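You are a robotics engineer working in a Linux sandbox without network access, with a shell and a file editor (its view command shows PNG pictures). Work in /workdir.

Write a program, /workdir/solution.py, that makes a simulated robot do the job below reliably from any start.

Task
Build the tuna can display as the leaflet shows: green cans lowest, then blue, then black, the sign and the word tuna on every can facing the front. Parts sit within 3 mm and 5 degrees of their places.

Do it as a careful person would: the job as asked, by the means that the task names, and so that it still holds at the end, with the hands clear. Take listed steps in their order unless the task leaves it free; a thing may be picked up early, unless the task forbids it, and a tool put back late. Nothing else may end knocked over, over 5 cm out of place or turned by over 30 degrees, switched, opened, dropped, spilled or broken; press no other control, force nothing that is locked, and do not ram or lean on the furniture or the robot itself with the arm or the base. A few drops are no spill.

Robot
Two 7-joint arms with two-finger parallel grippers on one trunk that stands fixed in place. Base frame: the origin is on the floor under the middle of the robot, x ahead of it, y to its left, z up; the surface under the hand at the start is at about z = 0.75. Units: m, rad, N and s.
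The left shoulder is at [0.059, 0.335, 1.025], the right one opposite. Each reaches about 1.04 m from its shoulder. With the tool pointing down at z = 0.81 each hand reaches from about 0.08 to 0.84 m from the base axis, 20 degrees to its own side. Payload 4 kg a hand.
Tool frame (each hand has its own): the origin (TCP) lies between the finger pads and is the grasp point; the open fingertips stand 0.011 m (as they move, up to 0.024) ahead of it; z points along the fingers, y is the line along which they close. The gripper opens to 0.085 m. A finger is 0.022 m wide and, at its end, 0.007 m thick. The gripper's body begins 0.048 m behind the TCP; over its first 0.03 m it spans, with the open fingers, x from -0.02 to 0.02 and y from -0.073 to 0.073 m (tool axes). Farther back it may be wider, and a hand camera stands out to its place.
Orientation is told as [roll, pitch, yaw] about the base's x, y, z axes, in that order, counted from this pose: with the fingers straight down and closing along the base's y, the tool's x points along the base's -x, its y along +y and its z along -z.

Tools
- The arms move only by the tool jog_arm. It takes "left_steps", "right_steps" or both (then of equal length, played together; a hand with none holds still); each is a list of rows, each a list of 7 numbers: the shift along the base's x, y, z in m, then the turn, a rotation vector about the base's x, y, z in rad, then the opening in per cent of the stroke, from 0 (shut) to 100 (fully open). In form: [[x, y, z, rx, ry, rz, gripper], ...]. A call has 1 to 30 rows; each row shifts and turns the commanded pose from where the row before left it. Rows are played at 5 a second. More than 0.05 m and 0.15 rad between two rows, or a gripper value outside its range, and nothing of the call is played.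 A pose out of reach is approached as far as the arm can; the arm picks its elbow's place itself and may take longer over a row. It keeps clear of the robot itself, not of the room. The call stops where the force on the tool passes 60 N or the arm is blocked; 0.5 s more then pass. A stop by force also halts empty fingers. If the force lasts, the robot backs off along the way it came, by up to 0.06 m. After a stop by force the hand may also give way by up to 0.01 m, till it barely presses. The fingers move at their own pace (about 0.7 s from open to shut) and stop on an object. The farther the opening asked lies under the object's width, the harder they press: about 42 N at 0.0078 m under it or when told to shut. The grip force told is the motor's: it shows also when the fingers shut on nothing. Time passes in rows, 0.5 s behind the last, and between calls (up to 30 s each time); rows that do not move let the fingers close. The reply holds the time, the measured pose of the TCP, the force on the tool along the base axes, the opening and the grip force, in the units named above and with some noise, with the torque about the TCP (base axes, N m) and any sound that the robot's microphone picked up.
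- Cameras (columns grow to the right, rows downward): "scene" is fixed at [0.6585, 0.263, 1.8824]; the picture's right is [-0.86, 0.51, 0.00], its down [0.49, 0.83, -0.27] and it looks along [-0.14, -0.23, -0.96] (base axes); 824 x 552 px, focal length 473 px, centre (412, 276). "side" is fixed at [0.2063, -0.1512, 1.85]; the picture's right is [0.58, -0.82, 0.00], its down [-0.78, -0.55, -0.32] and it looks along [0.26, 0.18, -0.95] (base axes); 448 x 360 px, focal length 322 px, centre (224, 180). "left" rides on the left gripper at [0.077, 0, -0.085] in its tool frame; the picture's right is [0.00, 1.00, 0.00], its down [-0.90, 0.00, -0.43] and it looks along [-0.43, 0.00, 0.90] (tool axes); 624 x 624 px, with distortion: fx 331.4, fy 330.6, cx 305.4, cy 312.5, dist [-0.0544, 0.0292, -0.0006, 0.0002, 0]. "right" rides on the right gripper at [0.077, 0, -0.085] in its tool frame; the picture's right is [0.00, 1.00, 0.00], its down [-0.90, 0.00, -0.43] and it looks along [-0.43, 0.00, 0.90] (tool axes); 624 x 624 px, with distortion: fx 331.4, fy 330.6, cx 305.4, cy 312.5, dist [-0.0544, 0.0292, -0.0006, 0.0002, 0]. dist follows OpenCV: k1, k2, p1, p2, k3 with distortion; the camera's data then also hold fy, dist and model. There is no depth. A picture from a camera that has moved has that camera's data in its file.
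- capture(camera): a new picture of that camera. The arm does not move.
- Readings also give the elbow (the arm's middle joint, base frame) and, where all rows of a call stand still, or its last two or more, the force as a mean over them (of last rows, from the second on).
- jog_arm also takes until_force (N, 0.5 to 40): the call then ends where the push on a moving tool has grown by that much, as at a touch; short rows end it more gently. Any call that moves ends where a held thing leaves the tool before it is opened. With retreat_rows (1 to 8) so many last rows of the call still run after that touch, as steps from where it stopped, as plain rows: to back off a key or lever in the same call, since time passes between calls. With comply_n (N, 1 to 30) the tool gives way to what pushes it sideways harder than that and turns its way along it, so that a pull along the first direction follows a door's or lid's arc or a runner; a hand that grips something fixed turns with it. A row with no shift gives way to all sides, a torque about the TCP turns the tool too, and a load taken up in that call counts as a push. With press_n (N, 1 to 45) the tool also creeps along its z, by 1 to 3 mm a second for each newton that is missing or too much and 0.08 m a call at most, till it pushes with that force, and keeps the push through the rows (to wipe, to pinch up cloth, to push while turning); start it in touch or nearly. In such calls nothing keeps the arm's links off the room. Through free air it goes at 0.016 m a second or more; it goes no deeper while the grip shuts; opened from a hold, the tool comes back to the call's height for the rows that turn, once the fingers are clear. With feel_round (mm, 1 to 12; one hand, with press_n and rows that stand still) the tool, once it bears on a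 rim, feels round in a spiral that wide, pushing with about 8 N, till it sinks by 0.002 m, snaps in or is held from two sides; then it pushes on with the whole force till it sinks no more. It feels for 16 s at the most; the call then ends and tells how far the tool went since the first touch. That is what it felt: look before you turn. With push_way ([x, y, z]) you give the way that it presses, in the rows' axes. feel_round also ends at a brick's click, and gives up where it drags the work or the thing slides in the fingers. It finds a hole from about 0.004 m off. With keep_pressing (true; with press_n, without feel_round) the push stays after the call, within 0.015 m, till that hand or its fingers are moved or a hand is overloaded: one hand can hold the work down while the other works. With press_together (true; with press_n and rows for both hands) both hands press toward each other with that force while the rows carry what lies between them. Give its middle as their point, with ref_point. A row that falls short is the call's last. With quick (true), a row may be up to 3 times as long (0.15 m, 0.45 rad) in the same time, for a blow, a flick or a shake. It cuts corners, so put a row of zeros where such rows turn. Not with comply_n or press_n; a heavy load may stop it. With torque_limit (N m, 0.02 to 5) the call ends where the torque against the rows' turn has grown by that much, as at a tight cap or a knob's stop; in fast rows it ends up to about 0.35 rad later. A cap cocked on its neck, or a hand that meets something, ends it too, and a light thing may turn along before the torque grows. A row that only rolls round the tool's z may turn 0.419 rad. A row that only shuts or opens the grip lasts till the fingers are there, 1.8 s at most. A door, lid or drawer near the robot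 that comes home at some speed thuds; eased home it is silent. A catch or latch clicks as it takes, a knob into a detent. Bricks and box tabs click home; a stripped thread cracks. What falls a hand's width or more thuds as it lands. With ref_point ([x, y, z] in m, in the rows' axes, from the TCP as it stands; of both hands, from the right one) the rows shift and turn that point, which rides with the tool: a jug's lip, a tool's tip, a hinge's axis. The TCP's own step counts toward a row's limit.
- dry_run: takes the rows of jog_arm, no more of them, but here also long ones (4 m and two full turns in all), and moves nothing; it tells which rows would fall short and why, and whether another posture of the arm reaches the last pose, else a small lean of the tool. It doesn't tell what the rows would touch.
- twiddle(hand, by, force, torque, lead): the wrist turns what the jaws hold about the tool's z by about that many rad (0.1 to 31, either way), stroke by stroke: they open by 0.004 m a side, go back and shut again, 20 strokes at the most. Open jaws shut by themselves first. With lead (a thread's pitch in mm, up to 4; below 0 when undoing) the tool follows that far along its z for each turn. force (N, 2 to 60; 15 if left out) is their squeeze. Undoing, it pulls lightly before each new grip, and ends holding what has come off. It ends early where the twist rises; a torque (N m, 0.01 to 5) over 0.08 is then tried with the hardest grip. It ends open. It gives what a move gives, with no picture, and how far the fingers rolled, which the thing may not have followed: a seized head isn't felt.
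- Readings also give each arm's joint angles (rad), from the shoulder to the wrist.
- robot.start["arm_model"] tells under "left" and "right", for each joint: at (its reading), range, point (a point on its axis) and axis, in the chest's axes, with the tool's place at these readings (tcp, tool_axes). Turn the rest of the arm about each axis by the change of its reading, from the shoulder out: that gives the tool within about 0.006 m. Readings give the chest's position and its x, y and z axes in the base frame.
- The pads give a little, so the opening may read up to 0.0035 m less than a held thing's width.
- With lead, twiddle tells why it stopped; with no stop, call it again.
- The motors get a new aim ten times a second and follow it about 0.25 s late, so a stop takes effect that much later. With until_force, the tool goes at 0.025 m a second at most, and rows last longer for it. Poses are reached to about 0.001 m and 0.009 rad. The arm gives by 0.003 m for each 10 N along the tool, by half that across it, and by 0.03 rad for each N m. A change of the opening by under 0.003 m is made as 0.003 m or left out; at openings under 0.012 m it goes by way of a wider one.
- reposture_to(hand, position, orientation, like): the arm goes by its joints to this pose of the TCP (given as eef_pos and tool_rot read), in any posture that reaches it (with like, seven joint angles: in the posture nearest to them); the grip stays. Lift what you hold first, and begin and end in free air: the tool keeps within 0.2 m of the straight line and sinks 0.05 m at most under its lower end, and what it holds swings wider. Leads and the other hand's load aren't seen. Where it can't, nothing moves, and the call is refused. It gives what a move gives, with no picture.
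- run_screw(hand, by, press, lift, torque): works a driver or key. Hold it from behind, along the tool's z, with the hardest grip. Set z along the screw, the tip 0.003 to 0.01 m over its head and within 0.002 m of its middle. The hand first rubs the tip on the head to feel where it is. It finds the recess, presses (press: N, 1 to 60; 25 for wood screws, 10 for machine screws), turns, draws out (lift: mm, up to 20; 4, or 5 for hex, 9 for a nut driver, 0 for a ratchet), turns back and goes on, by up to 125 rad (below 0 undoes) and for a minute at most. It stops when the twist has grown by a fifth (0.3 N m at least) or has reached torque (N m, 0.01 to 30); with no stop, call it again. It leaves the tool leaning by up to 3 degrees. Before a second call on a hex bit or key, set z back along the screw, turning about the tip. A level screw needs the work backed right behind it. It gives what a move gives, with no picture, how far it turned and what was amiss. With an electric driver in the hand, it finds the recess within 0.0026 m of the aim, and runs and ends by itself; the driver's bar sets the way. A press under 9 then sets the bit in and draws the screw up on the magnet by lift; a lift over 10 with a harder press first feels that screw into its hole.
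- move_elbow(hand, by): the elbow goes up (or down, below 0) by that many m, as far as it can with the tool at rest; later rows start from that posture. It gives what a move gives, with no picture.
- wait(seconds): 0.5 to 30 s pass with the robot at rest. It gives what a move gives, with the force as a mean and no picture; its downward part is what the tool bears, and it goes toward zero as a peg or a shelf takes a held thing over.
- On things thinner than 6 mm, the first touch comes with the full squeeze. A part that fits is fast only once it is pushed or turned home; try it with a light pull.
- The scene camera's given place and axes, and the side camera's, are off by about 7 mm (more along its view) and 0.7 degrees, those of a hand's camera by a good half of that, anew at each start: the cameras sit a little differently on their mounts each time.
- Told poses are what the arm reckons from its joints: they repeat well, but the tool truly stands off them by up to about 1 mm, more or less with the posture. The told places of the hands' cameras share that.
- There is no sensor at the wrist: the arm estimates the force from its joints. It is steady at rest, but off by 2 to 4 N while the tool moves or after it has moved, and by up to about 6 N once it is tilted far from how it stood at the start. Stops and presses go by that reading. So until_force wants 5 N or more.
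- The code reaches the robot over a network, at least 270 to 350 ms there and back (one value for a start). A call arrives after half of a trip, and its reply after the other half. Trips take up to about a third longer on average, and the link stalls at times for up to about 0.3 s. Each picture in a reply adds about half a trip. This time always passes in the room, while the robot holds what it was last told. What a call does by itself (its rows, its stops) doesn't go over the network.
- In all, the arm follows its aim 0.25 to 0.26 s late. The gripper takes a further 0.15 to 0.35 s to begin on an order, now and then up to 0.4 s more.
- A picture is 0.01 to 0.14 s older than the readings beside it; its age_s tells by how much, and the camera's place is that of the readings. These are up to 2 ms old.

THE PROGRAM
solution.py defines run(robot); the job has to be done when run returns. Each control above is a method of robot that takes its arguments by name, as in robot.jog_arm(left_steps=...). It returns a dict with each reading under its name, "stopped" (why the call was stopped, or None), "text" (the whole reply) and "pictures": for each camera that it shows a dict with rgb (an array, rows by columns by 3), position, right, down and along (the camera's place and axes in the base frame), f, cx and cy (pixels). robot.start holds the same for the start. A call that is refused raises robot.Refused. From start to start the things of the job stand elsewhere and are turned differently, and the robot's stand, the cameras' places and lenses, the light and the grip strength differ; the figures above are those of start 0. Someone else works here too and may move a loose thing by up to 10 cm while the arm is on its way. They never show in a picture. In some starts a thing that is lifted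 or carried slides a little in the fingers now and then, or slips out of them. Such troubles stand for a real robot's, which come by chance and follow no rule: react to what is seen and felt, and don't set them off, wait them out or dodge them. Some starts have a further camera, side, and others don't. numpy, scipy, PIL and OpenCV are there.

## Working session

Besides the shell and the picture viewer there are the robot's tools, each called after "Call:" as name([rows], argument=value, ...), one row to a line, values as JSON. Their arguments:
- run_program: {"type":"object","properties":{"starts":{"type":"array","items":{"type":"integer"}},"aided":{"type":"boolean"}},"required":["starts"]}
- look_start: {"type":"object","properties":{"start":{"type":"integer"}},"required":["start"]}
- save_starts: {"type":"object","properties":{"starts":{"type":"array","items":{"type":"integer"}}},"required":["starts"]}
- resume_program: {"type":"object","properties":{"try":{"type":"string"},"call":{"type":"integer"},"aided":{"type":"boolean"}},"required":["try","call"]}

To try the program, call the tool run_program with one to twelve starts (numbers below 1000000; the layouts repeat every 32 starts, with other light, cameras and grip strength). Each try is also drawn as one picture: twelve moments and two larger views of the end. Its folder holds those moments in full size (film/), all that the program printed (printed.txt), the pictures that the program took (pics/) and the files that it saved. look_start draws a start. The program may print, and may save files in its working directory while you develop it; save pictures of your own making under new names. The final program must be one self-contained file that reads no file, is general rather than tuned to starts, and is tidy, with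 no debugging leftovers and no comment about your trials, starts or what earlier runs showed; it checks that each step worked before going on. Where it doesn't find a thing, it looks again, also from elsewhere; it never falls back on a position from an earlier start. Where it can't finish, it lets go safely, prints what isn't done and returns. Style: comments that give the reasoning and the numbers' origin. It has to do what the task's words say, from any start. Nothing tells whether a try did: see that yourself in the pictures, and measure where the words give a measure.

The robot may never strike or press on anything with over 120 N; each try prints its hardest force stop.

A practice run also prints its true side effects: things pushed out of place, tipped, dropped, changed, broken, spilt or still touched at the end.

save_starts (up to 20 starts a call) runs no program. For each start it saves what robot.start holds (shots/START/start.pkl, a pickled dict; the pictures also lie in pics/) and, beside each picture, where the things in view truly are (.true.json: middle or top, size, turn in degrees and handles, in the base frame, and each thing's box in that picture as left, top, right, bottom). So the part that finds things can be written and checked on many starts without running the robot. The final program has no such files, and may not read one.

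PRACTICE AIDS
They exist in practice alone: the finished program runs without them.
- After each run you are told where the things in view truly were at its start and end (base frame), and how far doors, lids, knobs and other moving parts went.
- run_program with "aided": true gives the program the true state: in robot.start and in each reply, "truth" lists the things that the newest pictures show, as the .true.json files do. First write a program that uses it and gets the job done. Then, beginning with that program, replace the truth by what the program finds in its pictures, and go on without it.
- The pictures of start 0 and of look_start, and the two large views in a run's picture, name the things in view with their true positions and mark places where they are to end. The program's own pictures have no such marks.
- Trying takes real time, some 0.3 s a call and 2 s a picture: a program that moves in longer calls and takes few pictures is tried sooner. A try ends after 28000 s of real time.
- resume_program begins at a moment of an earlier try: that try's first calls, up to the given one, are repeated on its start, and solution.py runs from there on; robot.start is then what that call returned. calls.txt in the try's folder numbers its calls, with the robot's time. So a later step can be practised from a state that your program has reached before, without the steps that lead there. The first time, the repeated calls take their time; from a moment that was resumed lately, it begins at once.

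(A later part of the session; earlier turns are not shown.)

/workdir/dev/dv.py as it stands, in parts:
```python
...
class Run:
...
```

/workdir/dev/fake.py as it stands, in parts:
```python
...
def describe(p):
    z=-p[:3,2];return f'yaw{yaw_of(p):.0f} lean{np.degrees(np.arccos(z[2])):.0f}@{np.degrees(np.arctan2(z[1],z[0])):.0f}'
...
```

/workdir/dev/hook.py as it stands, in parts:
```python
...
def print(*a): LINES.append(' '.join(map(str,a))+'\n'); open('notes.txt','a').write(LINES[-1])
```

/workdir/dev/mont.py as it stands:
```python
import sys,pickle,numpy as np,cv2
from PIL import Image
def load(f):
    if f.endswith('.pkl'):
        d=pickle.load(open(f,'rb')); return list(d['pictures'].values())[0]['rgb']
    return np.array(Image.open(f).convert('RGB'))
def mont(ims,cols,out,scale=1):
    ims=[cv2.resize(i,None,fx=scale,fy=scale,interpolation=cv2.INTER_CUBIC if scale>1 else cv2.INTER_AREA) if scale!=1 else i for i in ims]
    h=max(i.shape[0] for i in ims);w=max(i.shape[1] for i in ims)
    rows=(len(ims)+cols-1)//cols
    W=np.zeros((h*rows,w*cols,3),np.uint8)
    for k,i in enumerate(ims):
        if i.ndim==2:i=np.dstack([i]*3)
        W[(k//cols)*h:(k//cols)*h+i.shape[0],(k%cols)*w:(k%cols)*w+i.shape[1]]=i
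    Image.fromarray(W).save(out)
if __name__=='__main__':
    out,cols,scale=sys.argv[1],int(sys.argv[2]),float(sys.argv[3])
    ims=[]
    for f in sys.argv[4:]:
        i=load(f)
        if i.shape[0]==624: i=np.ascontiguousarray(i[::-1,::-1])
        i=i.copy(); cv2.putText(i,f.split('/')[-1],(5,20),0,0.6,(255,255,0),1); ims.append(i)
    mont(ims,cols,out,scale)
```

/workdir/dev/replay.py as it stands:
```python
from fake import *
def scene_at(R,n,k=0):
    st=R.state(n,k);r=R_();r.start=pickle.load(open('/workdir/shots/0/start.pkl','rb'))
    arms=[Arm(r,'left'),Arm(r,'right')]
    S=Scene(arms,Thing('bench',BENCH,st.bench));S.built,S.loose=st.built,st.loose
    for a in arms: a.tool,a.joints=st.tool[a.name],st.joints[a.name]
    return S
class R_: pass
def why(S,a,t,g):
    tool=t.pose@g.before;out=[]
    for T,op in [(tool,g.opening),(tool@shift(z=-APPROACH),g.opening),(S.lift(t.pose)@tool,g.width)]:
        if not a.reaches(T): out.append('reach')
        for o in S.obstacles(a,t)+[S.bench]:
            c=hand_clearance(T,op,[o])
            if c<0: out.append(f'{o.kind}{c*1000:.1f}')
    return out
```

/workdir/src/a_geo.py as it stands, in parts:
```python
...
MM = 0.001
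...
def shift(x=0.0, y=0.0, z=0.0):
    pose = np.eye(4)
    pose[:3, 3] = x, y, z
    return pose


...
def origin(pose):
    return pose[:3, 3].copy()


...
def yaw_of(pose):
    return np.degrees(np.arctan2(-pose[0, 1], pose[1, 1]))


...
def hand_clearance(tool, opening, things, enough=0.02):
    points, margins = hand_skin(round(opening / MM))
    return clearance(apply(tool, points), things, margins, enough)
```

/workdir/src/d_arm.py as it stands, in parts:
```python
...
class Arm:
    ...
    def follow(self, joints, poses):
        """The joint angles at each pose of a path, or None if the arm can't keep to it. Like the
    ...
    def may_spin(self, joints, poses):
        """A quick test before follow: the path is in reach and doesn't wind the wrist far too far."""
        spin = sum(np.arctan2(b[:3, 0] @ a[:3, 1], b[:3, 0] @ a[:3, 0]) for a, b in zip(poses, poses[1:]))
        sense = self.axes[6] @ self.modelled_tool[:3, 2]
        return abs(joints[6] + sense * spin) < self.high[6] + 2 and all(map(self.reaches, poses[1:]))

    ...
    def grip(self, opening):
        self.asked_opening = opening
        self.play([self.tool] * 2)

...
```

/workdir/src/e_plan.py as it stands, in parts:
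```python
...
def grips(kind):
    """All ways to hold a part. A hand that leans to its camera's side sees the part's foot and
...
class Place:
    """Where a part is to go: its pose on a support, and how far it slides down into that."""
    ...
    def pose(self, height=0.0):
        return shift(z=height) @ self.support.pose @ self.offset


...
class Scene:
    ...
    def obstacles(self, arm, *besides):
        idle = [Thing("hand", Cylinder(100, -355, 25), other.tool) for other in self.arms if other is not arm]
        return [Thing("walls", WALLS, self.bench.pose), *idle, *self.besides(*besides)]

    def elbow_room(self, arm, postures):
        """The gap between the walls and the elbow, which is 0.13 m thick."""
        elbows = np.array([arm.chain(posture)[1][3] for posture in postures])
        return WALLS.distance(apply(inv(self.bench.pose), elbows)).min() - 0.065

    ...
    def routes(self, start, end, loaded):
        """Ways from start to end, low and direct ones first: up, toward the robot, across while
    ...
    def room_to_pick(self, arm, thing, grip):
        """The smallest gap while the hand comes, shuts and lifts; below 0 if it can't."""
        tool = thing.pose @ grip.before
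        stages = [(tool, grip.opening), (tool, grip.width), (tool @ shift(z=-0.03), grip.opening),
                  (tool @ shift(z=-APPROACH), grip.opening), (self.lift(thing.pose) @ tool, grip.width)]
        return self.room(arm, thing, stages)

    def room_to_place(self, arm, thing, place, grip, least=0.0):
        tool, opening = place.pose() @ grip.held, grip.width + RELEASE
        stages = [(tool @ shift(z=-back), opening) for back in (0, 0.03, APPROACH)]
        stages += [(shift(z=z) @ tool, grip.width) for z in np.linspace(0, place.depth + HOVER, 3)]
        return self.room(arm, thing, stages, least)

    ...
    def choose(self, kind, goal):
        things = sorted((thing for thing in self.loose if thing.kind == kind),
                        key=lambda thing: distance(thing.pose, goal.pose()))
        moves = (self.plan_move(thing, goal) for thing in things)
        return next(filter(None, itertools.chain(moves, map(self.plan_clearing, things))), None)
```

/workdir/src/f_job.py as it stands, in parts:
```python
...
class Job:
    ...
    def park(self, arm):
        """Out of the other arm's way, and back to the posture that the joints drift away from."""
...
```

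```bash
cd /workdir && cat dev/dv.py dev/hook.py dev/fake.py; for s in 11 36; do echo == $s; tail -22 runs/014_start$s/notes.txt | cut -c1-260; done
```

```text
import sys; sys.path.insert(0,'/workdir/src')
import pickle,time
from c_find import *
from mont import mont
np.set_printoptions(precision=2,suppress=True,linewidth=200)
NAMES={'display base':'base','display post':'post','small sweet corn can':'green can','small spring water can':'blue can','small hot pepper can':'black can','long shelf':'long shelf','short shelf':'short shelf','display sign':'sign'}
def true_thing(t):
    k=NAMES[t['name']];P=shift(*t['centre'][:2],t['foot_top_z'][0])@turn('z',t['yaw']+90)
    if k=='base':P=P@shift(0.034)
    if 'shelf' in k:P=P@shift(0.035)
    if k=='post':P=shift(*t['centre'])@turn('z',t['yaw']+90)@turn('y',t['tilt'])
    return part(k,P)
def truths(E):
    o={}
    for e in E:
        for t in e['truth']: o[t['name'],tuple(t['centre'])]=t
    lf=[t for t in o.values() if t['name']=='leaflet']
    return [true_thing(t) for t in o.values() if t['name'] in NAMES],lf[0]['centre'] if lf else None
def overlay(view,things,others=(),scale=4,pad=12,gamma=0.7,size=None,draw=True):
    U=[]
    for t in things:
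        p,_=t.shape.edges(apply(inv(t.pose),view.eye));p=apply(t.pose,p);p=p[view.sees(p,[o for o in others if o is not t])];U.append(view.project(p))
    U=np.concatenate(U)
    if not len(U): return np.zeros((10,10,3),np.uint8)
    lo=np.maximum(U.min(0)-pad,0).astype(int);hi=np.minimum(U.max(0)+pad,624).astype(int)
    if size: scale=size/max(hi-lo)
    im=(255*(view.rgb[lo[1]:hi[1],lo[0]:hi[0]]/255)**gamma).astype(np.uint8)
    im=cv2.resize(im,None,fx=scale,fy=scale,interpolation=cv2.INTER_CUBIC)
    if draw:
        for u in U: cv2.circle(im,tuple(np.rint(((u-lo+0.5)*scale-0.5)*16).astype(int)),16,(255,0,0),-1,cv2.LINE_AA,4)
    return np.ascontiguousarray(im[::-1,::-1])
def load(s,h,run='004'):
    L=pickle.load(open(f'/workdir/runs/{run}_start{s}/log.pkl','rb'));T,lf=truths(L)
    E=[e for e in L if e['hand']==h]
    sheet=shift(lf[0]-0.0967,lf[1],0.755)@turn('y',-60)
    err,sc=calibrate([View(e['pic'],e['opening'],np.eye(4)) for e in E if e['tag']=='cal'],sheet)
    V=[View(e['pic'],e['opening'],err) for e in E]
    for v,e in zip(V,E): v.tag=e['tag']
    return V,T,err,sc,sheet
SETS=[(s,h) for s in(1,4,10,13) for h in('left','right') if (s,h)!=(10,'right')]
import os
def quick(s,h):
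    L=pickle.load(open(f'/workdir/runs/004_start{s}/log.pkl','rb'));T,lf=truths(L)
    err,sc=pickle.load(open('/workdir/dev/cal.pkl','rb'))[s,h]
    V=[]
    for e in L:
        if e['hand']==h: v=View(e['pic'],e['opening'],err);v.tag=e['tag'];v.T=truths([e])[0];V.append(v)
    return V,T,lf
from PIL import Image
import glob
class Run:
    def __init__(s,name):
        s.dir=glob.glob(f'/workdir/runs/{name}*')[0] if not os.path.isdir(f'/workdir/runs/{name}') else f'/workdir/runs/{name}';s.log=pickle.load(open(s.dir+'/log.pkl','rb'))
        s.pics={e[1]:e for e in s.log if e[0]=='pic'};s.states=[e for e in s.log if e[0]=='state']
        s.files=dict(zip(s.pics,sorted((f for f in glob.glob(s.dir+'/pics/*.png') if '/000_' not in f),key=lambda f:int(f.split('/')[-1].split('_')[0]))))
        s.err={h:s.states[-1][6][i][0] for i,h in enumerate(('left','right'))}
    def view(s,n):
        _,_,h,p,op,tr=s.pics[n];p=dict(p,rgb=np.array(Image.open(s.files[n]).convert('RGB')))
        v=View(p,op,s.err[h]);v.T=truths([{'truth':tr}])[0] if tr else [];v.truth=tr;v.name=h;return v
    def state(s,n,k=0):
        e=[e for e in s.states if e[1]>=n][k]
        class O:pass
        o=O();o.tag=e[2];o.bench=e[3];o.built=[part(*t) for t in e[4]];o.loose=[part(*t) for t in e[5]];o.tool={h:e[6][i][1] for i,h in enumerate(('left','right'))};o.joints={h:e[6][i][2] for i,h in enumerate(('left','right'))};o.found=[part(*t) for t in e[7] if t[0] in SHAPES];o.leaflet=Thing('leaflet',LEAFLET,o.bench@SHEET);return o
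    def show(s,ns,cols=4,scale=0.7,out='m.png'):
        ims=[]
        for n in ns:
            im=np.ascontiguousarray((255*(s.view(n).rgb/255)**0.75).astype(np.uint8)[::-1,::-1]);cv2.putText(im,str(n),(5,25),0,0.8,(255,255,0),2);ims.append(im)
        mont(ims,cols,out,scale)
def picks(prefix,kinds=CANS):
    """(name, call, views, fitted thing, others, true centre) for each pick"""
    for d in sorted(glob.glob(f'/workdir/runs/{prefix}*')):
        R=Run(d.split('/')[-1])
        for e in R.states:
            if e[2]=='pick' and e[7][0][0] in kinds:
                V=[R.view(n) for n in [n for n in R.pics if n<=e[1]][-3:]];t=part(*e[7][0]);st=R.state(e[1])
                oth=[o for o in st.loose+st.built if distance(o.pose,t.pose)>0.01]
                c=min((np.array(u['centre']) for u in V[-1].truth),key=lambda c:np.linalg.norm(c-t.middle))
                yield d.split('start')[-1]+V[0].name[0],e[1],V,t,oth,c


# ---- dev hook
import pickle, time, traceback, resource
NAMES={'display base':'base','display post':'post','small sweet corn can':'green can','small spring water can':'blue can','small hot pepper can':'black can','long shelf':'long shelf','short shelf':'short shelf','display sign':'sign'}
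class Rec:
    def __init__(s,r): s._r=r; s.start=r.start; s.Refused=r.Refused; s.n=0; s.pic=0; s.truth=r.start.get('truth'); s.last=r.start; s.log=[]; s.all=[]
    def __getattr__(s,n):
        def f(**k):
            r=getattr(s._r,n)(**k); s.n+=1
            if n=='capture':
                s.truth=r.get('truth'); s.pic=s.n; s.all=(s.all+[s.truth])[-6:]
                s.log.append(('pic',s.n,k['camera'],{a:b for a,b in r['pictures'][k['camera']].items() if a!='rgb'},s.last[k['camera']+'_opening'],s.truth))
            elif n=='dry_run':
                if 'every row is in reach' not in r: print(f'{s.n} dry',str({a:b for a,b in r.items() if 'short' in a})[:260])
            else:
                s.last=r
                h='left' if 'left_steps' in k else 'right'
                if r['stopped']: print(f'{s.n} stop' if 'as was asked' in r['stopped'] else f'   STOP {s.n} '+r['stopped'][:110],r['stopped'][:17],r[h+'_contact_force'],r[h+'_joint angles'][5])
                ex={a:b for a,b in r.items() if not a.startswith(('left','right','chest','stopped','hardest','stops so')) and a not in('text','truth','pictures','stopped','t','taken')}
                if ex: print('   EXTRA',s.n,str(ex)[:300])
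            return r
        return f
def fmt(v,d=1): return '['+' '.join(f'{x:.{d}f}' for x in v)+']'
def note(*a):
    out=[]
    for x in a:
        if isinstance(x,Thing):
            tr=sum(REC.all,[]) if a[0] in('survey','base') and REC.truth is not None else REC.truth
            T=[t for t in tr or [] if NAMES.get(t['name'])==x.kind]
            if T:
                t=min(T,key=lambda t:np.linalg.norm(t['centre']-x.middle));dy=wrap(yaw_of(x.pose)-t['yaw']-90)
                if x.kind=='post': dy=wrap(2*dy)/2
                out.append(f"{x.kind} err{fmt((x.middle-t['centre'])*1000)} {dy:.1f}d"+(f" tilt{t['tilt']}" if t['tilt']%90 else ''))
            else: out.append(f'{x.kind}@{fmt(x.middle*1000)} {yaw_of(x.pose):.1f}d')
        elif isinstance(x,np.ndarray) and x.shape==(4,4): out.append(fmt(origin(x)*1000)+fmt(np.degrees(rotation_between(np.eye(4),x))))
        elif isinstance(x,np.ndarray): out.append(fmt(x,2 if len(x)==7 else 1))
        elif isinstance(x,(float,np.floating)): out.append(f'{x:.2f}')
        else: out.append(str(x)[:150])
    print(f"{REC.n}/{REC.pic} t{REC.last['t']:.0f}",*out)
    if JOB and JOB[0].scene:
        S=JOB[0].scene
        REC.log.append(('state',REC.n,a[0],S.bench.pose,[(t.kind,t.pose) for t in S.built],[(t.kind,t.pose) for t in S.loose],[(r.mount_error,r.tool,r.joints) for r in S.arms],[(x.kind,x.pose) for x in a if isinstance(x,Thing)]))
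_run=run;JOB=[];_init=Job.__init__
def _i(self,robot): _init(self,robot); JOB[:]=[self]
Job.__init__=_i
def run(robot):
    global REC
    REC=Rec(robot)
    try: _run(REC)
    except Exception: traceback.print_exc()
    finally:
        pickle.dump(REC.log,open('log.pkl','wb'))
        open('notes.txt','w').write(''.join(LINES)); _print(''.join(l for l in LINES if not l[0].isdigit())[-600:],'calls',REC.n,'t',REC.last['t'],'cpu %.0f'%time.process_time(),'MB',resource.getrusage(0).ru_maxrss//1024)
_print=print;LINES=[]
def print(*a): LINES.append(' '.join(map(str,a))+'\n'); open('notes.txt','a').write(LINES[-1])
import sys; sys.path.insert(0,'/workdir/src')
from dv import *
from e_plan import *
import json,glob
class R: pass
def layout(s):
    r=R();r.start=pickle.load(open(f'/workdir/shots/{s}/start.pkl','rb'))
    T,lf=truths([{'truth':json.load(open(f))['things']} for f in glob.glob(f'/workdir/shots/{s}/pics/*.true.json')])
    base=[t for t in T if t.kind=='base'][0]
    if lf: B=Thing('bench',BENCH,shift(lf[0]+.0995,lf[1],.75))
    else: B=Thing('bench',BENCH,shift(*{3:(.9155,-.09),7:(.9155,-.04),11:(.8655,.01),12:(.9655,.01)}[s],.75))
    arms=[Arm(r,'left'),Arm(r,'right')]
    S=Scene(arms,B);S.built=[base];S.loose=[t for t in T if t is not base]
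    return S
def park(a):
    a.tool=tool_pose(0.36,a.side*0.33,1.08,a.side*20,0)
    q=np.array(a.POSTURE);a.joints=a.follow(q,line(a.chain(q)[0],a.tool))[-1]
def describe(p):
    z=-p[:3,2];return f'yaw{yaw_of(p):.0f} lean{np.degrees(np.arccos(z[2])):.0f}@{np.degrees(np.arctan2(z[1],z[0])):.0f}'
def sim(s,verbose=False,prep=None):
    S=layout(s)
    if prep: prep(S)
    base=S.built[0];out=[]
    for a in S.arms: park(a)
    def install(kind,goal):
        t0=time.time();legs=0
        if not any(t.kind==kind for t in S.loose):
            out.append(kind+' absent');t=part(kind,goal.pose());S.built.append(t);return t
        for k in range(5):
            p=S.choose(kind,goal)
            if p is None: break
            a,t,g=p.arm,p.thing,p.grip
            pick,put=t.pose@g.before,p.place.pose()@g.held;near,lifted=pick@shift(z=-APPROACH),shift(z=LIFT)@pick;over=shift(z=p.place.depth+HOVER)@put
            p1,j=next(S.free_routes(a,a.joints,a.tool,near,g.opening));j1=S.follow(a,j,line(near,pick));j=S.follow(a,j1,line(pick,lifted))
            p2,j=next(S.free_routes(a,j,lifted,over,g.width,t,t.at(inv(g.held))));j2=S.follow(a,j,line(over,put))
            Q=a.follow(a.joints,p1+line(near,pick)+line(pick,lifted)+p2+line(over,put))
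            if verbose: print(kind,a.name,describe(pick),'->',describe(put),len(p1),len(p2),f'zmax {max(x[2,3] for x in p2):.2f} gaps {S.room_to_pick(a,t,g)*1e3:.0f} {S.room_to_place(a,t,p.place,g)*1e3:.0f} q6min {abs(Q[:,5]).min():.2f}',j1[2:],j2[2:])
            t.pose=p.place.pose();legs+=1
            a.tool=put@shift(z=-APPROACH);a.joints=S.follow(a,j2,line(put,a.tool))
            park(a)
            if p.place is goal: break
        else: p=None
        if p is None: t=[t for t in S.loose if t.kind==kind][0];t.pose=goal.pose()
        out.append(f"{kind[:3]}:{legs if p else 'FAIL'}({time.time()-t0:.0f})")
        S.loose.remove(t);S.built.append(t);return t
    post=install('post',Place(base,shift(z=(PLATE+82)*MM),0.032))
    sup,floor,z=base,PLATE,PLATE
    for kind,n,sh in (('green can',4,'long shelf'),('blue can',3,'short shelf'),('black can',2,None)):
        for y in sorted((np.arange(n)-(n-1)/2)*PITCH,key=abs): install(kind,Place(sup,shift(ROW_X*MM,y*MM,floor*MM),RIM*MM))
        z+=38
        if sh: sup=install(sh,Place(base,shift(z=z*MM),(178-z)*MM));floor=7;z+=7
    install('sign',Place(base,shift(z=0.158),0.02))
    print(s,*out,flush=True)
if __name__=='__main__':
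    for s in sys.argv[1:]: sim(int(s),len(sys.argv)<=3)
== 11
886/886 t1588 held 9 black can err[-1.0 -0.1 0.3] -1.4d [-0.5 -0.4 1.1][-0.0 -0.7 -0.1]
886/886 t1588 support 0.78 short shelf err[0.1 -0.2 -0.3] -0.3d [-0.0 -0.1 0.1][0.0 -0.0 0.0]
886/886 t1588 miss [0.1 0.1 0.1][0.3 -0.2 -0.1]
887/886 t1590 down False [-1.4 0.4 2.7] [0.0 0.1 2.2]
889/889 t1592 held 9 black can err[-0.4 -0.1 0.1] -1.5d [0.1 -0.5 0.8][-0.2 -0.6 -0.1]
889/889 t1592 seat [0.7 -0.0 0.8][-0.2 -0.0 -0.2]
895/889 t1608 PLAN black can right short shelf -60.00 18.00
905/905 t1624 pick 0.65 black can err[-0.5 -0.5 -0.2] -1.0d
906/905 t1627 gripped 52.40 [-0.6 2.3 0.1]
911/911 t1637 held 9 black can err[0.1 -0.5 -0.0] -1.3d [-0.2 -0.1 1.2][0.1 0.2 0.1]
911/911 t1637 support 0.75 short shelf err[0.0 -0.5 -0.2] -0.3d [-0.0 -0.3 0.2][-0.0 -0.0 0.0]
911/911 t1637 miss [-0.4 0.1 22.7][-0.2 0.1 -0.0]
914/914 t1641 held 9 black can err[-0.7 -0.6 -0.5] -1.3d [-0.5 -0.2 1.0][0.1 0.2 0.0]
914/914 t1641 support 0.78 short shelf err[-0.0 -0.5 -0.1] -0.2d [-0.0 0.0 0.3][-0.0 -0.0 0.0]
914/914 t1641 miss [-0.1 0.2 0.1][0.2 0.0 -0.0]
915/914 t1644 down False [-1.0 0.5 2.1] [-0.2 -0.0 1.5]
917/917 t1645 held 9 black can err[-0.7 -0.7 -0.5] -0.3d [-0.3 -0.1 0.6][0.1 0.2 0.0]
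917/917 t1645 seat [-0.1 -0.1 0.1][-0.1 0.1 -0.0]
936/936 t1686 support 0.75 base err[-0.2 -0.5 -0.9] 0.1d [-0.2 0.0 0.0][-0.1 -0.1 0.0]
936/936 t1686 review 0.71 black can err[-0.5 -0.1 -0.4] -0.2d [1.0 0.1 0.4][0.3 0.5 1.0] 3
936/936 t1686 review 0.69 black can err[-0.3 -1.1 -0.8] -0.2d [0.6 -0.7 0.3][-0.2 0.6 0.0] 3
Not done: There is no sign that a hand can bring. Still to be placed: sign
== 36
105/105 t196 pick 0.92 post err[-0.7 0.7 -0.5] 0.3d
106/105 t198 gripped 30.00 [0.5 0.1 -1.5]
108/108 t200 centred 0.95 post err[-0.5 0.8 -0.2] 0.5d [0.2 0.2 0.8][-0.5 -0.0 0.0]
113/113 t210 held 0.95 post err[-0.0 0.5 0.4] -0.1d tilt1 [0.0 -0.1 0.5][0.1 0.1 0.0]
113/113 t210 support 0.89 base err[-0.4 0.8 -0.5] -0.3d [0.1 0.2 0.6][-0.0 -0.1 -0.1]
113/113 t210 miss [1.2 -0.2 20.9][0.0 0.4 0.1]
116/116 t215 held 0.95 post err[-0.1 0.5 0.6] -0.2d tilt1 [-0.0 0.1 0.4][0.2 0.1 -0.0]
116/116 t215 support 0.86 base err[-0.3 0.8 -0.7] -0.3d [0.1 -0.0 0.4][-0.1 -0.1 -0.0]
116/116 t215 miss [-0.0 -0.2 0.3][0.1 0.4 0.1]
119/116 t222 down False [0.7 -0.7 2.6] [0.6 0.4 2.4]
121/121 t223 held 0.99 post err[-0.6 -0.4 0.5] -0.5d [-0.1 -0.2 -0.0][0.1 0.1 0.0]
121/121 t223 seat [0.5 -0.1 1.1][-0.1 -0.2 -0.2]
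123/121 t228 no route right True [360.0 -330.0 1080.0][31.3 177.3 0.0]
123/121 t228 no route right False [360.0 -330.0 1080.0][2.3 -180.0 -0.0]
124/121 t235 no route right True [360.0 -330.0 1080.0][31.3 177.3 0.0]
124/121 t235 no route right False [360.0 -330.0 1080.0][2.3 -180.0 -0.0]
125/121 t242 no route right True [360.0 -330.0 1080.0][31.3 177.3 0.0]
125/121 t242 no route right False [360.0 -330.0 1080.0][2.3 -180.0 -0.0]
Not done: The right arm has no free way back. Still to be placed: green can, green can, green can, green can, long shelf, blue can, blue can, blue can, short shelf, black can, black can, sign
126/121 t248 no route right True [360.0 -330.0 1080.0][31.3 177.3 0.0]
126/121 t248 no route right False [360.0 -330.0 1080.0][2.3 -180.0 -0.0]
127/121 t254 no route right True [360.0 -330.0 1080.0][31.3 177.3 0.0]
```

```bash
cd /workdir/dev && cat > t.py <<'E'
from replay import *
R=Run('014_start11');S=scene_at(R,936,2)
for a in S.arms: park(a)
print(origin(S.bench.pose),[ (t.kind,np.round(origin(t.pose),3),round(yaw_of(t.pose))) for t in S.built[:2]+S.loose])
sign=S.loose[0];post=S.built[1]
goal=Place(post,shift(z=(82-20)*MM),0.02)
for a in S.arms:
    fit_=[g for g in grips('sign') if S.room_to_place(a,sign,goal,g)>=0]
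    tk=[g for g in grips('sign') if S.room_to_pick(a,sign,g)>=0]
    print(a.name,len(fit_),len(tk),[describe(sign.pose@g.before) for g in tk])
t0=time.time();p=S.choose('sign',goal);print(p and (p.arm.name,describe(sign.pose@p.grip.before),p.place.support.kind),time.time()-t0)
print([t for t in R.pics[max(R.pics)][5] if t['name']=='leaflet'])
E
OMP_NUM_THREADS=1 python3 t.py; grep -n "bench" ../runs/014_start11/notes.txt | head -4
```

```text
[0.87 0.01 0.75] [('base', array([ 0.58, -0.  ,  0.75]), -6), ('post', array([ 0.58, -0.  ,  0.84]), -6), ('sign', array([ 0.86, -0.3 ,  0.76]), 4)]
left 70 0 []
right 70 0 []
None 0.0996847152709961
[{'name': 'leaflet', 'centre': [0.766, 0.01, 0.883], 'size': [0.42, 0.193, 0.265], 'yaw': -90.0, 'tilt': 0, 'foot_top_z': [0.75, 1.015]}]
1:6/6 t10 bench bench@[658.9 3.8 737.5] -0.0d
7:92/92 t150 bench bench@[657.8 0.9 737.5] -0.0d
```

```bash
cd /workdir/dev && cat > t1.py <<'E'
from replay import *
R=Run('014_start36');S=scene_at(R,123,0)
a=S.arms[1]
print(origin(S.bench.pose),a.joints,origin(a.tool),describe(a.tool),S.elbow_room(a,[a.joints]))
for paths in S.routes(a.tool,a.home,None):
    for path in sorted(paths,key=len)[:2]:
        Q=a.follow(a.joints,path)
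        obs=[S.bench,*S.obstacles(a)]
        print(len(path),a.may_spin(a.joints,[a.tool,*path]),round(min(hand_clearance(p,0.038,obs) for p in path),3),Q is not None and (round(S.elbow_room(a,Q),3),Q[-1]))
E
OMP_NUM_THREADS=1 python3 t1.py | head -30; grep PLAN ../runs/014_start36/notes.txt
```

```text
[ 0.92 -0.04  0.75] [ 0.1   0.94 -1.11  2.05 -1.19 -1.32 -2.21] [ 0.55 -0.05  0.89] yaw1 lean48@-178 0.27056761963915943
13 True 0.02 (np.float64(-0.006), array([-1.07,  0.74, -2.  ,  1.75, -2.47, -1.72, -1.29]))
49 True 0.02 False
22 True 0.02 (np.float64(-0.011), array([-1.06,  0.76, -2.02,  1.75, -2.46, -1.74, -1.32]))
59 True 0.02 False
28 True 0.02 (np.float64(-0.02), array([-1.01,  0.82, -2.07,  1.75, -2.42, -1.8 , -1.39]))
68 True 0.02 False
28 True 0.02 (np.float64(-0.023), array([-1.14,  0.65, -1.93,  1.75, -2.54, -1.64, -1.17]))
68 True 0.02 False
22 True 0.02 (np.float64(-0.011), array([-1.06,  0.76, -2.02,  1.75, -2.46, -1.74, -1.32]))
59 True 0.02 False
28 True 0.02 (np.float64(-0.02), array([-1.01,  0.82, -2.07,  1.75, -2.42, -1.8 , -1.39]))
68 True 0.02 False
28 True 0.02 (np.float64(-0.023), array([-1.14,  0.65, -1.93,  1.75, -2.54, -1.64, -1.17]))
68 True 0.02 False
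22 True 0.02 (np.float64(-0.011), array([-1.06,  0.76, -2.02,  1.75, -2.46, -1.74, -1.32]))
59 True 0.02 False
28 True 0.02 (np.float64(-0.02), array([-1.01,  0.82, -2.07,  1.75, -2.42, -1.8 , -1.39]))
68 True 0.02 False
28 True 0.02 (np.float64(-0.023), array([-1.14,  0.65, -1.93,  1.75, -2.54, -1.64, -1.17]))
68 True 0.02 False
24 True 0.02 (np.float64(-0.012), array([-1.05,  0.77, -2.03,  1.75, -2.45, -1.75, -1.32]))
61 True 0.02 False
30 True 0.02 (np.float64(-0.012), array([-1.05,  0.78, -2.03,  1.75, -2.45, -1.75, -1.33]))
70 True 0.02 False
30 True 0.02 (np.float64(-0.028), array([-1.13,  0.67, -1.95,  1.75, -2.53, -1.66, -1.2 ]))
70 True 0.02 False
24 True 0.02 (np.float64(-0.012), array([-1.05,  0.77, -2.03,  1.75, -2.45, -1.75, -1.32]))
61 True 0.02 False
30 True 0.02 (np.float64(-0.012), array([-1.05,  0.78, -2.03,  1.75, -2.45, -1.75, -1.33]))
94/92 t171 PLAN post right base -0.00 48.00
```

```bash
cd /workdir && grep -n "survey" runs/014_start11/notes.txt | grep -o "^[0-9]*:[0-9/]* t[0-9]*\|sign err[^d]*d\|long shelf err[^d]*d\|short shelf err[^d]*d" | tr '\n' ' ' | sed 's/ \([0-9]*:\)/\n\1/g'; echo; grep -n -v "^[0-9]" runs/014_start11/notes.txt | cut -c1-200; cat src/c_find.py
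```

```text
5:74/74 t119 short shelf err[-59.0 766.1 0.4] 61.0d
6:92/92 t150 sign err[-0.8 -0.2 0.0] 0.3d
8:110/110 t181 sign err[-0.8 -0.2 0.0] 0.3d
10:125/125 t207 sign err[-0.8 -0.2 0.0] 0.3d
12:140/140 t228 sign err[-0.8 -0.2 0.0] 0.3d
13:159/159 t253 short shelf err[-59.0 766.1 0.4] 61.0d
15:174/174 t280 short shelf err[-59.0 766.1 0.4] 61.0d
17:190/190 t306 short shelf err[-59.0 766.1 0.4] 61.0d
36:269/269 t449 long shelf err[-0.9 -0.1 0.3] 0.0d
38:284/284 t484 long shelf err[-0.9 -0.1 0.3] 0.0d
40:299/299 t505 long shelf err[-0.9 -0.1 0.3] 0.0d
41:318/318 t529 sign err[-0.8 -0.2 0.0] 0.3d short shelf err[-0.4 -0.7 0.4] 0.3d
109:494/494 t856 long shelf err[-1.6 -0.1 0.2] 0.4d
114:526/526 t907 long shelf err[-1.0 1.3 0.4] 1.2d
119:558/558 t958 long shelf err[1.2 1.3 0.7] -0.6d
124:590/590 t1009 long shelf err[0.4 1.2 0.2] -1.7d
204:806/806 t1421 short shelf err[-0.4 0.3 0.3] -0.5d sign err[16.6 0.2 -12.9] 0.0d 
9:   MISSING ['long shelf']
11:   MISSING ['long shelf']
14:   MISSING ['long shelf']
16:   MISSING ['long shelf']
35:The green can isn't as it was.
37:   MISSING ['short shelf']
39:   MISSING ['short shelf']
107:   STOP 472 stopped in row 4 (left hand): the held thing left the tool; the commanded pose is now the measured one stopped in row 4  [1.4, 0.1, 0.9] 0.641
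108:The long shelf didn't come up (stopped in row 4 (left hand): the held thing left the tool; the commanded pose is now the measured one).
113:The fingers met something beside the long shelf.
118:The fingers met something beside the long shelf.
123:The fingers met something beside the long shelf.
165:   SLID blue can [-0.7  0.6 -4. ] 2.4
202:There is no free way for the short shelf.
248:Not done: There is no sign that a hand can bring. Still to be placed: sign
from b_vision import *  # DEV
# ---------------------------------------------------------------------------- finding things

class Search:
    """Slides outlines over a patch of the table. For each height, all pictures are laid onto
    the level plane there: only edges that truly are at that height come to lie on each other."""

    def __init__(self, views, x_range, y_range, step, others=()):
        self.views, self.step, self.others = views, step, others
        self.grid = plane_grid(np.eye(4), x_range, y_range, step)
        self.fields = {}

    def field(self, level):
        """The edges at a height, as complex numbers whose angle is twice their direction."""
        if level not in self.fields:
            total, count = 0, 0.3
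            for view in self.views:
                rgb, seen = view.flatten(self.grid + [0, 0, level * self.step], self.others)
                rgb = cv2.GaussianBlur(rgb, None, 0.8)
                dx, dy = np.gradient(rgb, axis=(0, 1))
                faint = FAINT_EDGE * (cv2.blur(rgb.mean(axis=2), (7, 7)) + 20)
                edge = ((dy - 1j * dx) ** 2).mean(axis=2) / ((dx ** 2 + dy ** 2).mean(axis=2) + faint ** 2)
                total, count = total + seen * edge, count + seen
            self.fields[level] = (total / count).astype(np.complex64)
        return self.fields[level]

    def best(self, guesses, count):
        """The best places for a thing, which is given over the origin in each way it may lie."""
        rows, columns = self.grid.shape[:2]
        scores = np.zeros((len(guesses), rows, columns), np.float32)
        for score, guess in zip(scores, guesses):
            eyes = apply(inv(guess.pose), [[-1, side, TABLE_Z + 2] for side in (-0.5, 0.5)])
            points, ways = map(np.concatenate, zip(*map(guess.shape.edges, eyes)))
            points, ways = apply(guess.pose, points), ways @ guess.pose[:3, :3].T
            level = np.flatnonzero(abs(ways[:, 2]) < 0.5)
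            some = level[::1 + len(level) // 90]
            for (i, j, k), (x, y, _) in zip(np.rint(points[some] / self.step).astype(int), ways[some]):
                moved = self.field(k)[max(i, 0):max(rows + i, 0), max(j, 0):max(columns + j, 0)]
                score[max(-i, 0):max(rows - i, 0), max(-j, 0):max(columns - j, 0)] += (
                    moved * np.complex64((x - 1j * y) ** 2 / len(some))).real
        top = scores.max(axis=0)
        peaks = np.argwhere((top == ndimage.maximum_filter(top, 9)) & (top > 0.15))
        peaks = sorted(map(tuple, peaks), key=lambda peak: -top[peak])[:count]
        guesses = [guesses[scores[:, i, j].argmax()] for i, j in peaks]
        self.last = [top[p] for p in peaks]  # DEV
        return [guess.at(shift(*self.grid[peak]) @ guess.pose) for guess, peak in zip(guesses, peaks)]


def fit_bench(x, y, views, others=()):
    found, _ = fit(Thing("bench", BENCH, shift(x, y, TABLE_Z)), views, others, slide=0.015, twist=0)
    return found.at(shift(*found.pose[:2, 3], TABLE_Z))


def find_bench(views):
    """The bench, or None. Its long edges match anywhere along y, so its two ends are weighed alone."""
    search = Search(views, (0.2, 1.2), (-0.9, 0.9), 6 * MM)
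    xs, ys = search.grid[:, 0, 0], search.grid[0, :, 1]
    for guess in search.best([Thing("bench", BENCH, shift(z=TABLE_Z))], 1):
        on_top = abs(xs - guess.middle[0]) < 0.19
        across = search.field(round(TABLE_Z / search.step))[on_top].real.mean(axis=0)
        ends = sum(np.interp(ys + end[0, 1], ys, across, 0, 0) for end in (BENCH.low, BENCH.high))
        if ends.max() > 0.5:  # other lines on the bench give up to 0.4
            return fit_bench(guess.pose[0, 3], ys[ends.argmax()], views)
    return None


# The print is the same on all cans: from and to in degrees from the middle of the front (the
# fish and the word tuna, between two dashed lines), bottom and top in mm, and how dense it is.
WHITE_PRINT = [(-152, -99, 7, 30, 0.9),                              # table of nutrients
               (93, 137, 9, 28, 1.0), (98, 130, 14, 25, -0.6)]       # bar code
INK_PRINT = [(-81, -72, 5, 33, 0.5), (71, 80, 5, 33, 0.5),           # dashed lines
             (-58, -56, 15, 27, 0.4), (-41, -39, 15, 27, 0.4),       # fish
             (-27, -21, 21, 33, 1.0),                                # t
             (-13, -7, 21, 31, 1.0), (-2, 4, 21, 31, 1.0),           # u
             (11, 17, 21, 31, 1.0), (23, 29, 21, 31, 1.0),           # n
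             (35, 46, 21, 31, 0.5), (46, 52, 21, 31, 1.0),           # a
             (-30, 58, 14, 18, 0.3)]                                 # flavour


@functools.lru_cache(maxsize=None)
def label_print(kind):
    """The label's brightness, by mm and degree. The ink is light on black and else dark."""
    sheet = np.zeros((CAN_HEIGHT, 360))
    for patches, sign in ((WHITE_PRINT, 1), (INK_PRINT, 0.8 if kind == "black can" else -0.6)):
        for left, right, bottom, top, density in patches:
            sheet[bottom:top, 180 + left:180 + right] += sign * density
    return sheet


def label_edges(sheet):
    """The steps along the label: unlike its brightness, they don't change with gloss and shade."""
    return ndimage.gaussian_filter(sheet, (1, 2), order=(0, 1), mode=("nearest", "wrap"))[5:32]


def read_label(can, views, others=()):
    """Unrolls the can's wall. Gives the can with its true turn, and how well the print
    matches, as a correlation."""
    wall = LABEL.wall(np.radians(np.arange(0.5, 360)), np.arange(0.5, CAN_HEIGHT)[:, None] * MM)
    points, normals = apply(can.pose, wall), unit(wall * [1, 1, 0]) @ can.pose[:3, :3].T
    edges, weight = 0, 1e-9
    for view in views:
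        facing = (unit(view.eye - points) * normals).sum(axis=2)
        seen = view.sees(points[:, ::4], others).repeat(4, axis=1)
        seen = ndimage.minimum_filter(seen, (3, 9), mode=("nearest", "wrap"))
        sharpness = (seen * np.maximum(facing - 0.2, 0) / distance(view.pose, can.pose))[5:32] ** 2
        red = view.colours(points)[..., 0]  # green and blue differ most from white in red
        edges, weight = edges + label_edges(np.log(red + 20)) * sharpness, weight + sharpness
    if weight.max() < 0.1:
        return can, 0.0
    edges, model, weight = edges / weight, label_edges(label_print(can.kind)), np.sqrt(weight)

    def slide(a, b):
        return fft.irfft((fft.rfft(a) * fft.rfft(b).conj()).sum(axis=0))

    match = slide(weight * edges, model) / np.sqrt(slide(weight, model ** 2 + 1e-4)
                                                   * (weight * edges ** 2).sum())
    read_label.second = np.roll(match,-match.argmax())[7:-7].max()  # DEV
    return can.at(can.pose @ turn("z", match.argmax())), match.max()


def tint(thing, views, others, points, normals):
    """How much greener, bluer and brighter than the table round it these points of a thing
    are, as logarithms. Views from the side count less: gloss washes the colours out there."""
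    points, normals = apply(thing.pose, points), normals @ thing.pose[:3, :3].T
    radius = thing.shape.ball[1] + (0.025 if thing.middle[2] < TABLE_Z + 0.03 else 0.09)
    ring = Cylinder(radius / MM, 0, 0).wall(np.arange(0, 6.3, 0.1), TABLE_Z)
    ring[:, :2] += thing.middle[:2]
    total, weight = np.zeros(3), 1e-9
    for view in views:
        facing = (unit(view.eye - points) * normals).sum(axis=1) * view.sees(points, others)
        seen, bare = facing > max(0.2, 0.6 * facing.max()), view.sees(ring, [thing, *others])
        if seen.sum() > 10 and bare.sum() > 5:
            table = np.log(view.colours(ring[bare]) + 10)
            table = np.median(table[table[:, 0] >= np.median(table[:, 0])], axis=0)  # not the wall
            red, green, blue = (np.log(view.colours(points[seen]) + 10) - table).mean(axis=0)
            share = (facing[seen] ** 6).sum() / distance(view.pose, thing.pose) ** 2
            total += share * np.array([green - (red + blue) / 2, blue - red, green])
            weight += share
    return total / weight


def recognise_sign(sign, views, others):
    """The sign is cream in front and else blue. Its title is darker than the line below, and
    its socket darker than its top."""

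    def patch(x, y, z, normal):
        points = np.array(list(itertools.product(*(np.arange(a, b + 1) * MM for a, b in (x, y, z)))))
        return tint(sign, views, others, points, np.array(normal))

    def darker(a, b):
        return b[2] - a[2] if a.any() and b.any() else 0.0

    blue = [patch((x, x), (-55, 55), (8, 42), [x / 12, 0, 0])[1] for x in (-12, 12)]
    rims = [patch((-8, 8), (25, 55), (z, z), [0, 0, z / 25 - 1]) for z in (0, 50)]
    holes = [patch((-3, 3), (-10, 10), (z, z), [0, 0, z / 25 - 1]) for z in (0, 50)]
    if not any(blue) or max(*blue, rims[0][1], rims[1][1]) < 0.25:
        return None
    x = 12 if (blue[0] > 0.25 if blue[0] else blue[1] < 0.25) else -12
    lines = [patch((x, x), (-52, 52), z, [x / 12, 0, 0]) for z in ((15, 22), (28, 35))]
    upright = darker(lines[1], lines[0]) + darker(holes[0], rims[0]) - darker(holes[1], rims[1])
    recognise_sign.info = np.array([darker(lines[1], lines[0]), darker(holes[0], rims[0]), darker(holes[1], rims[1])])  # DEV
    sign = sign.flipped("z") if x > 0 else sign
    return sign if upright + 0.15 * sign.pose[2, 2] > 0 else sign.flipped("x")


def recognise(thing, views, others):
    """Checks a fitted shape by its colours. Gives the part as it truly lies, or None. The limits
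    lie midway between the tints of the parts and that of the bare table, which is 0."""
    if thing.kind == "sign":
        return recognise_sign(thing, views, others)
    if thing.kind in CANS:
        wall = LABEL.wall(np.arange(0, 6.3, 0.1), np.arange(5, 32, 3)[:, None] * MM).reshape(-1, 3)
        green, blue, _ = tint(thing, views, others, wall, unit(wall * [1, 1, 0]))
        can = part("green can" if green > 0.05 else "blue can" if blue > 0.16 else "black can", thing.pose)
        (can, match), (flipped, other) = (read_label(way, views, others) for way in (can, can.flipped("x")))
        return None if max(match, other) < 0.4 else flipped if other > match + 0.1 * can.pose[2, 2] else can
    skin = thing.shape.skin
    _, blue, light = tint(thing, views, others, 0.8 * skin + 0.2 * skin.mean(axis=0), thing.pose[2, :3])
    fitting = {"post": blue < -0.15, "base": blue > 0.25}.get(thing.kind, light > -0.1)
    return thing if fitting else None


def attitudes(kind):
    """How a part is laid out, and how else its outline may stand once it has been dropped."""
    up, flat, on_side = np.eye(4), turn("y", 90), turn("x", -90)
    return {"post": [flat, on_side], "sign": [up, flat, on_side]}.get(kind, [up, flat] if kind in CANS else [up])


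def resting(kind, attitude):
    """A part on the table, with its middle over the origin."""
    thing = part(kind, attitude)
    return thing.at(shift(*-thing.middle[:2], TABLE_Z - thing.skin[:, 2].min()) @ attitude)


def levelled(thing):
    """The attitude in which a tilted part would come to rest on the table."""
    up = thing.pose[2, :3]
    rolls = thing.kind in CANS and abs(up[2]) < 0.7
    up = thing.pose[:3, :3] @ unit(up * ([1, 1, 0] if rolls else abs(up) == abs(up).max()))
    return rotate(unit(np.cross(up, [0, 0, 1])) * np.arccos(min(up[2], 1))) @ thing.pose


def overlap(thing, others):
    """Whether the thing reaches more than 2 mm into one of the others."""
    skin = thing.shape.skin
    return clearance(apply(thing.pose, skin - 2 * MM * np.sign(skin - thing.shape.ball[0])), others) < 0


GOOD_FIT = 0.5  # true parts show 0.6 to 0.85 of their edges


def find_parts(search, wanted, known, fallen=False):
    """Those of the wanted kinds that are in sight besides the known things. One shelf's outline
    half fits the other shelf, so the clearest fits claim their spots first."""
    fits, wanted = [], list(wanted)
    for kind, count in Counter(CANS[0] if kind in CANS else kind for kind in wanted).items():
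        for attitude in attitudes(kind)[:None if fallen else 1]:
            span = 1 if kind in CANS and attitude[2, 2] > 0.9 else 180 if kind in ("post", "sign", *CANS) else 360
            guesses = [resting(kind, turn("z", yaw) @ attitude) for yaw in range(0, span, 4)]
            guesses = [guess for guess in search.best(guesses, count + len(known) + 9) if not overlap(guess, known)]
            fits += [fit(guess, search.views, known, slide=4 * MM, twist=3) for guess in guesses[:count + 9]]
    likely = [thing for thing, quality in sorted(fits, key=lambda pair: -pair[1]) if quality > GOOD_FIT]
    found = []
    for thing in likely:
        if not overlap(thing, found):
            nearby = [other for other in likely if other.kind in CANS and not overlap(other, [thing])]
            thing = recognise(thing, search.views, known + nearby)
            if thing and thing.kind in wanted:
                wanted.remove(thing.kind)
                found.append(thing)
    return found
```

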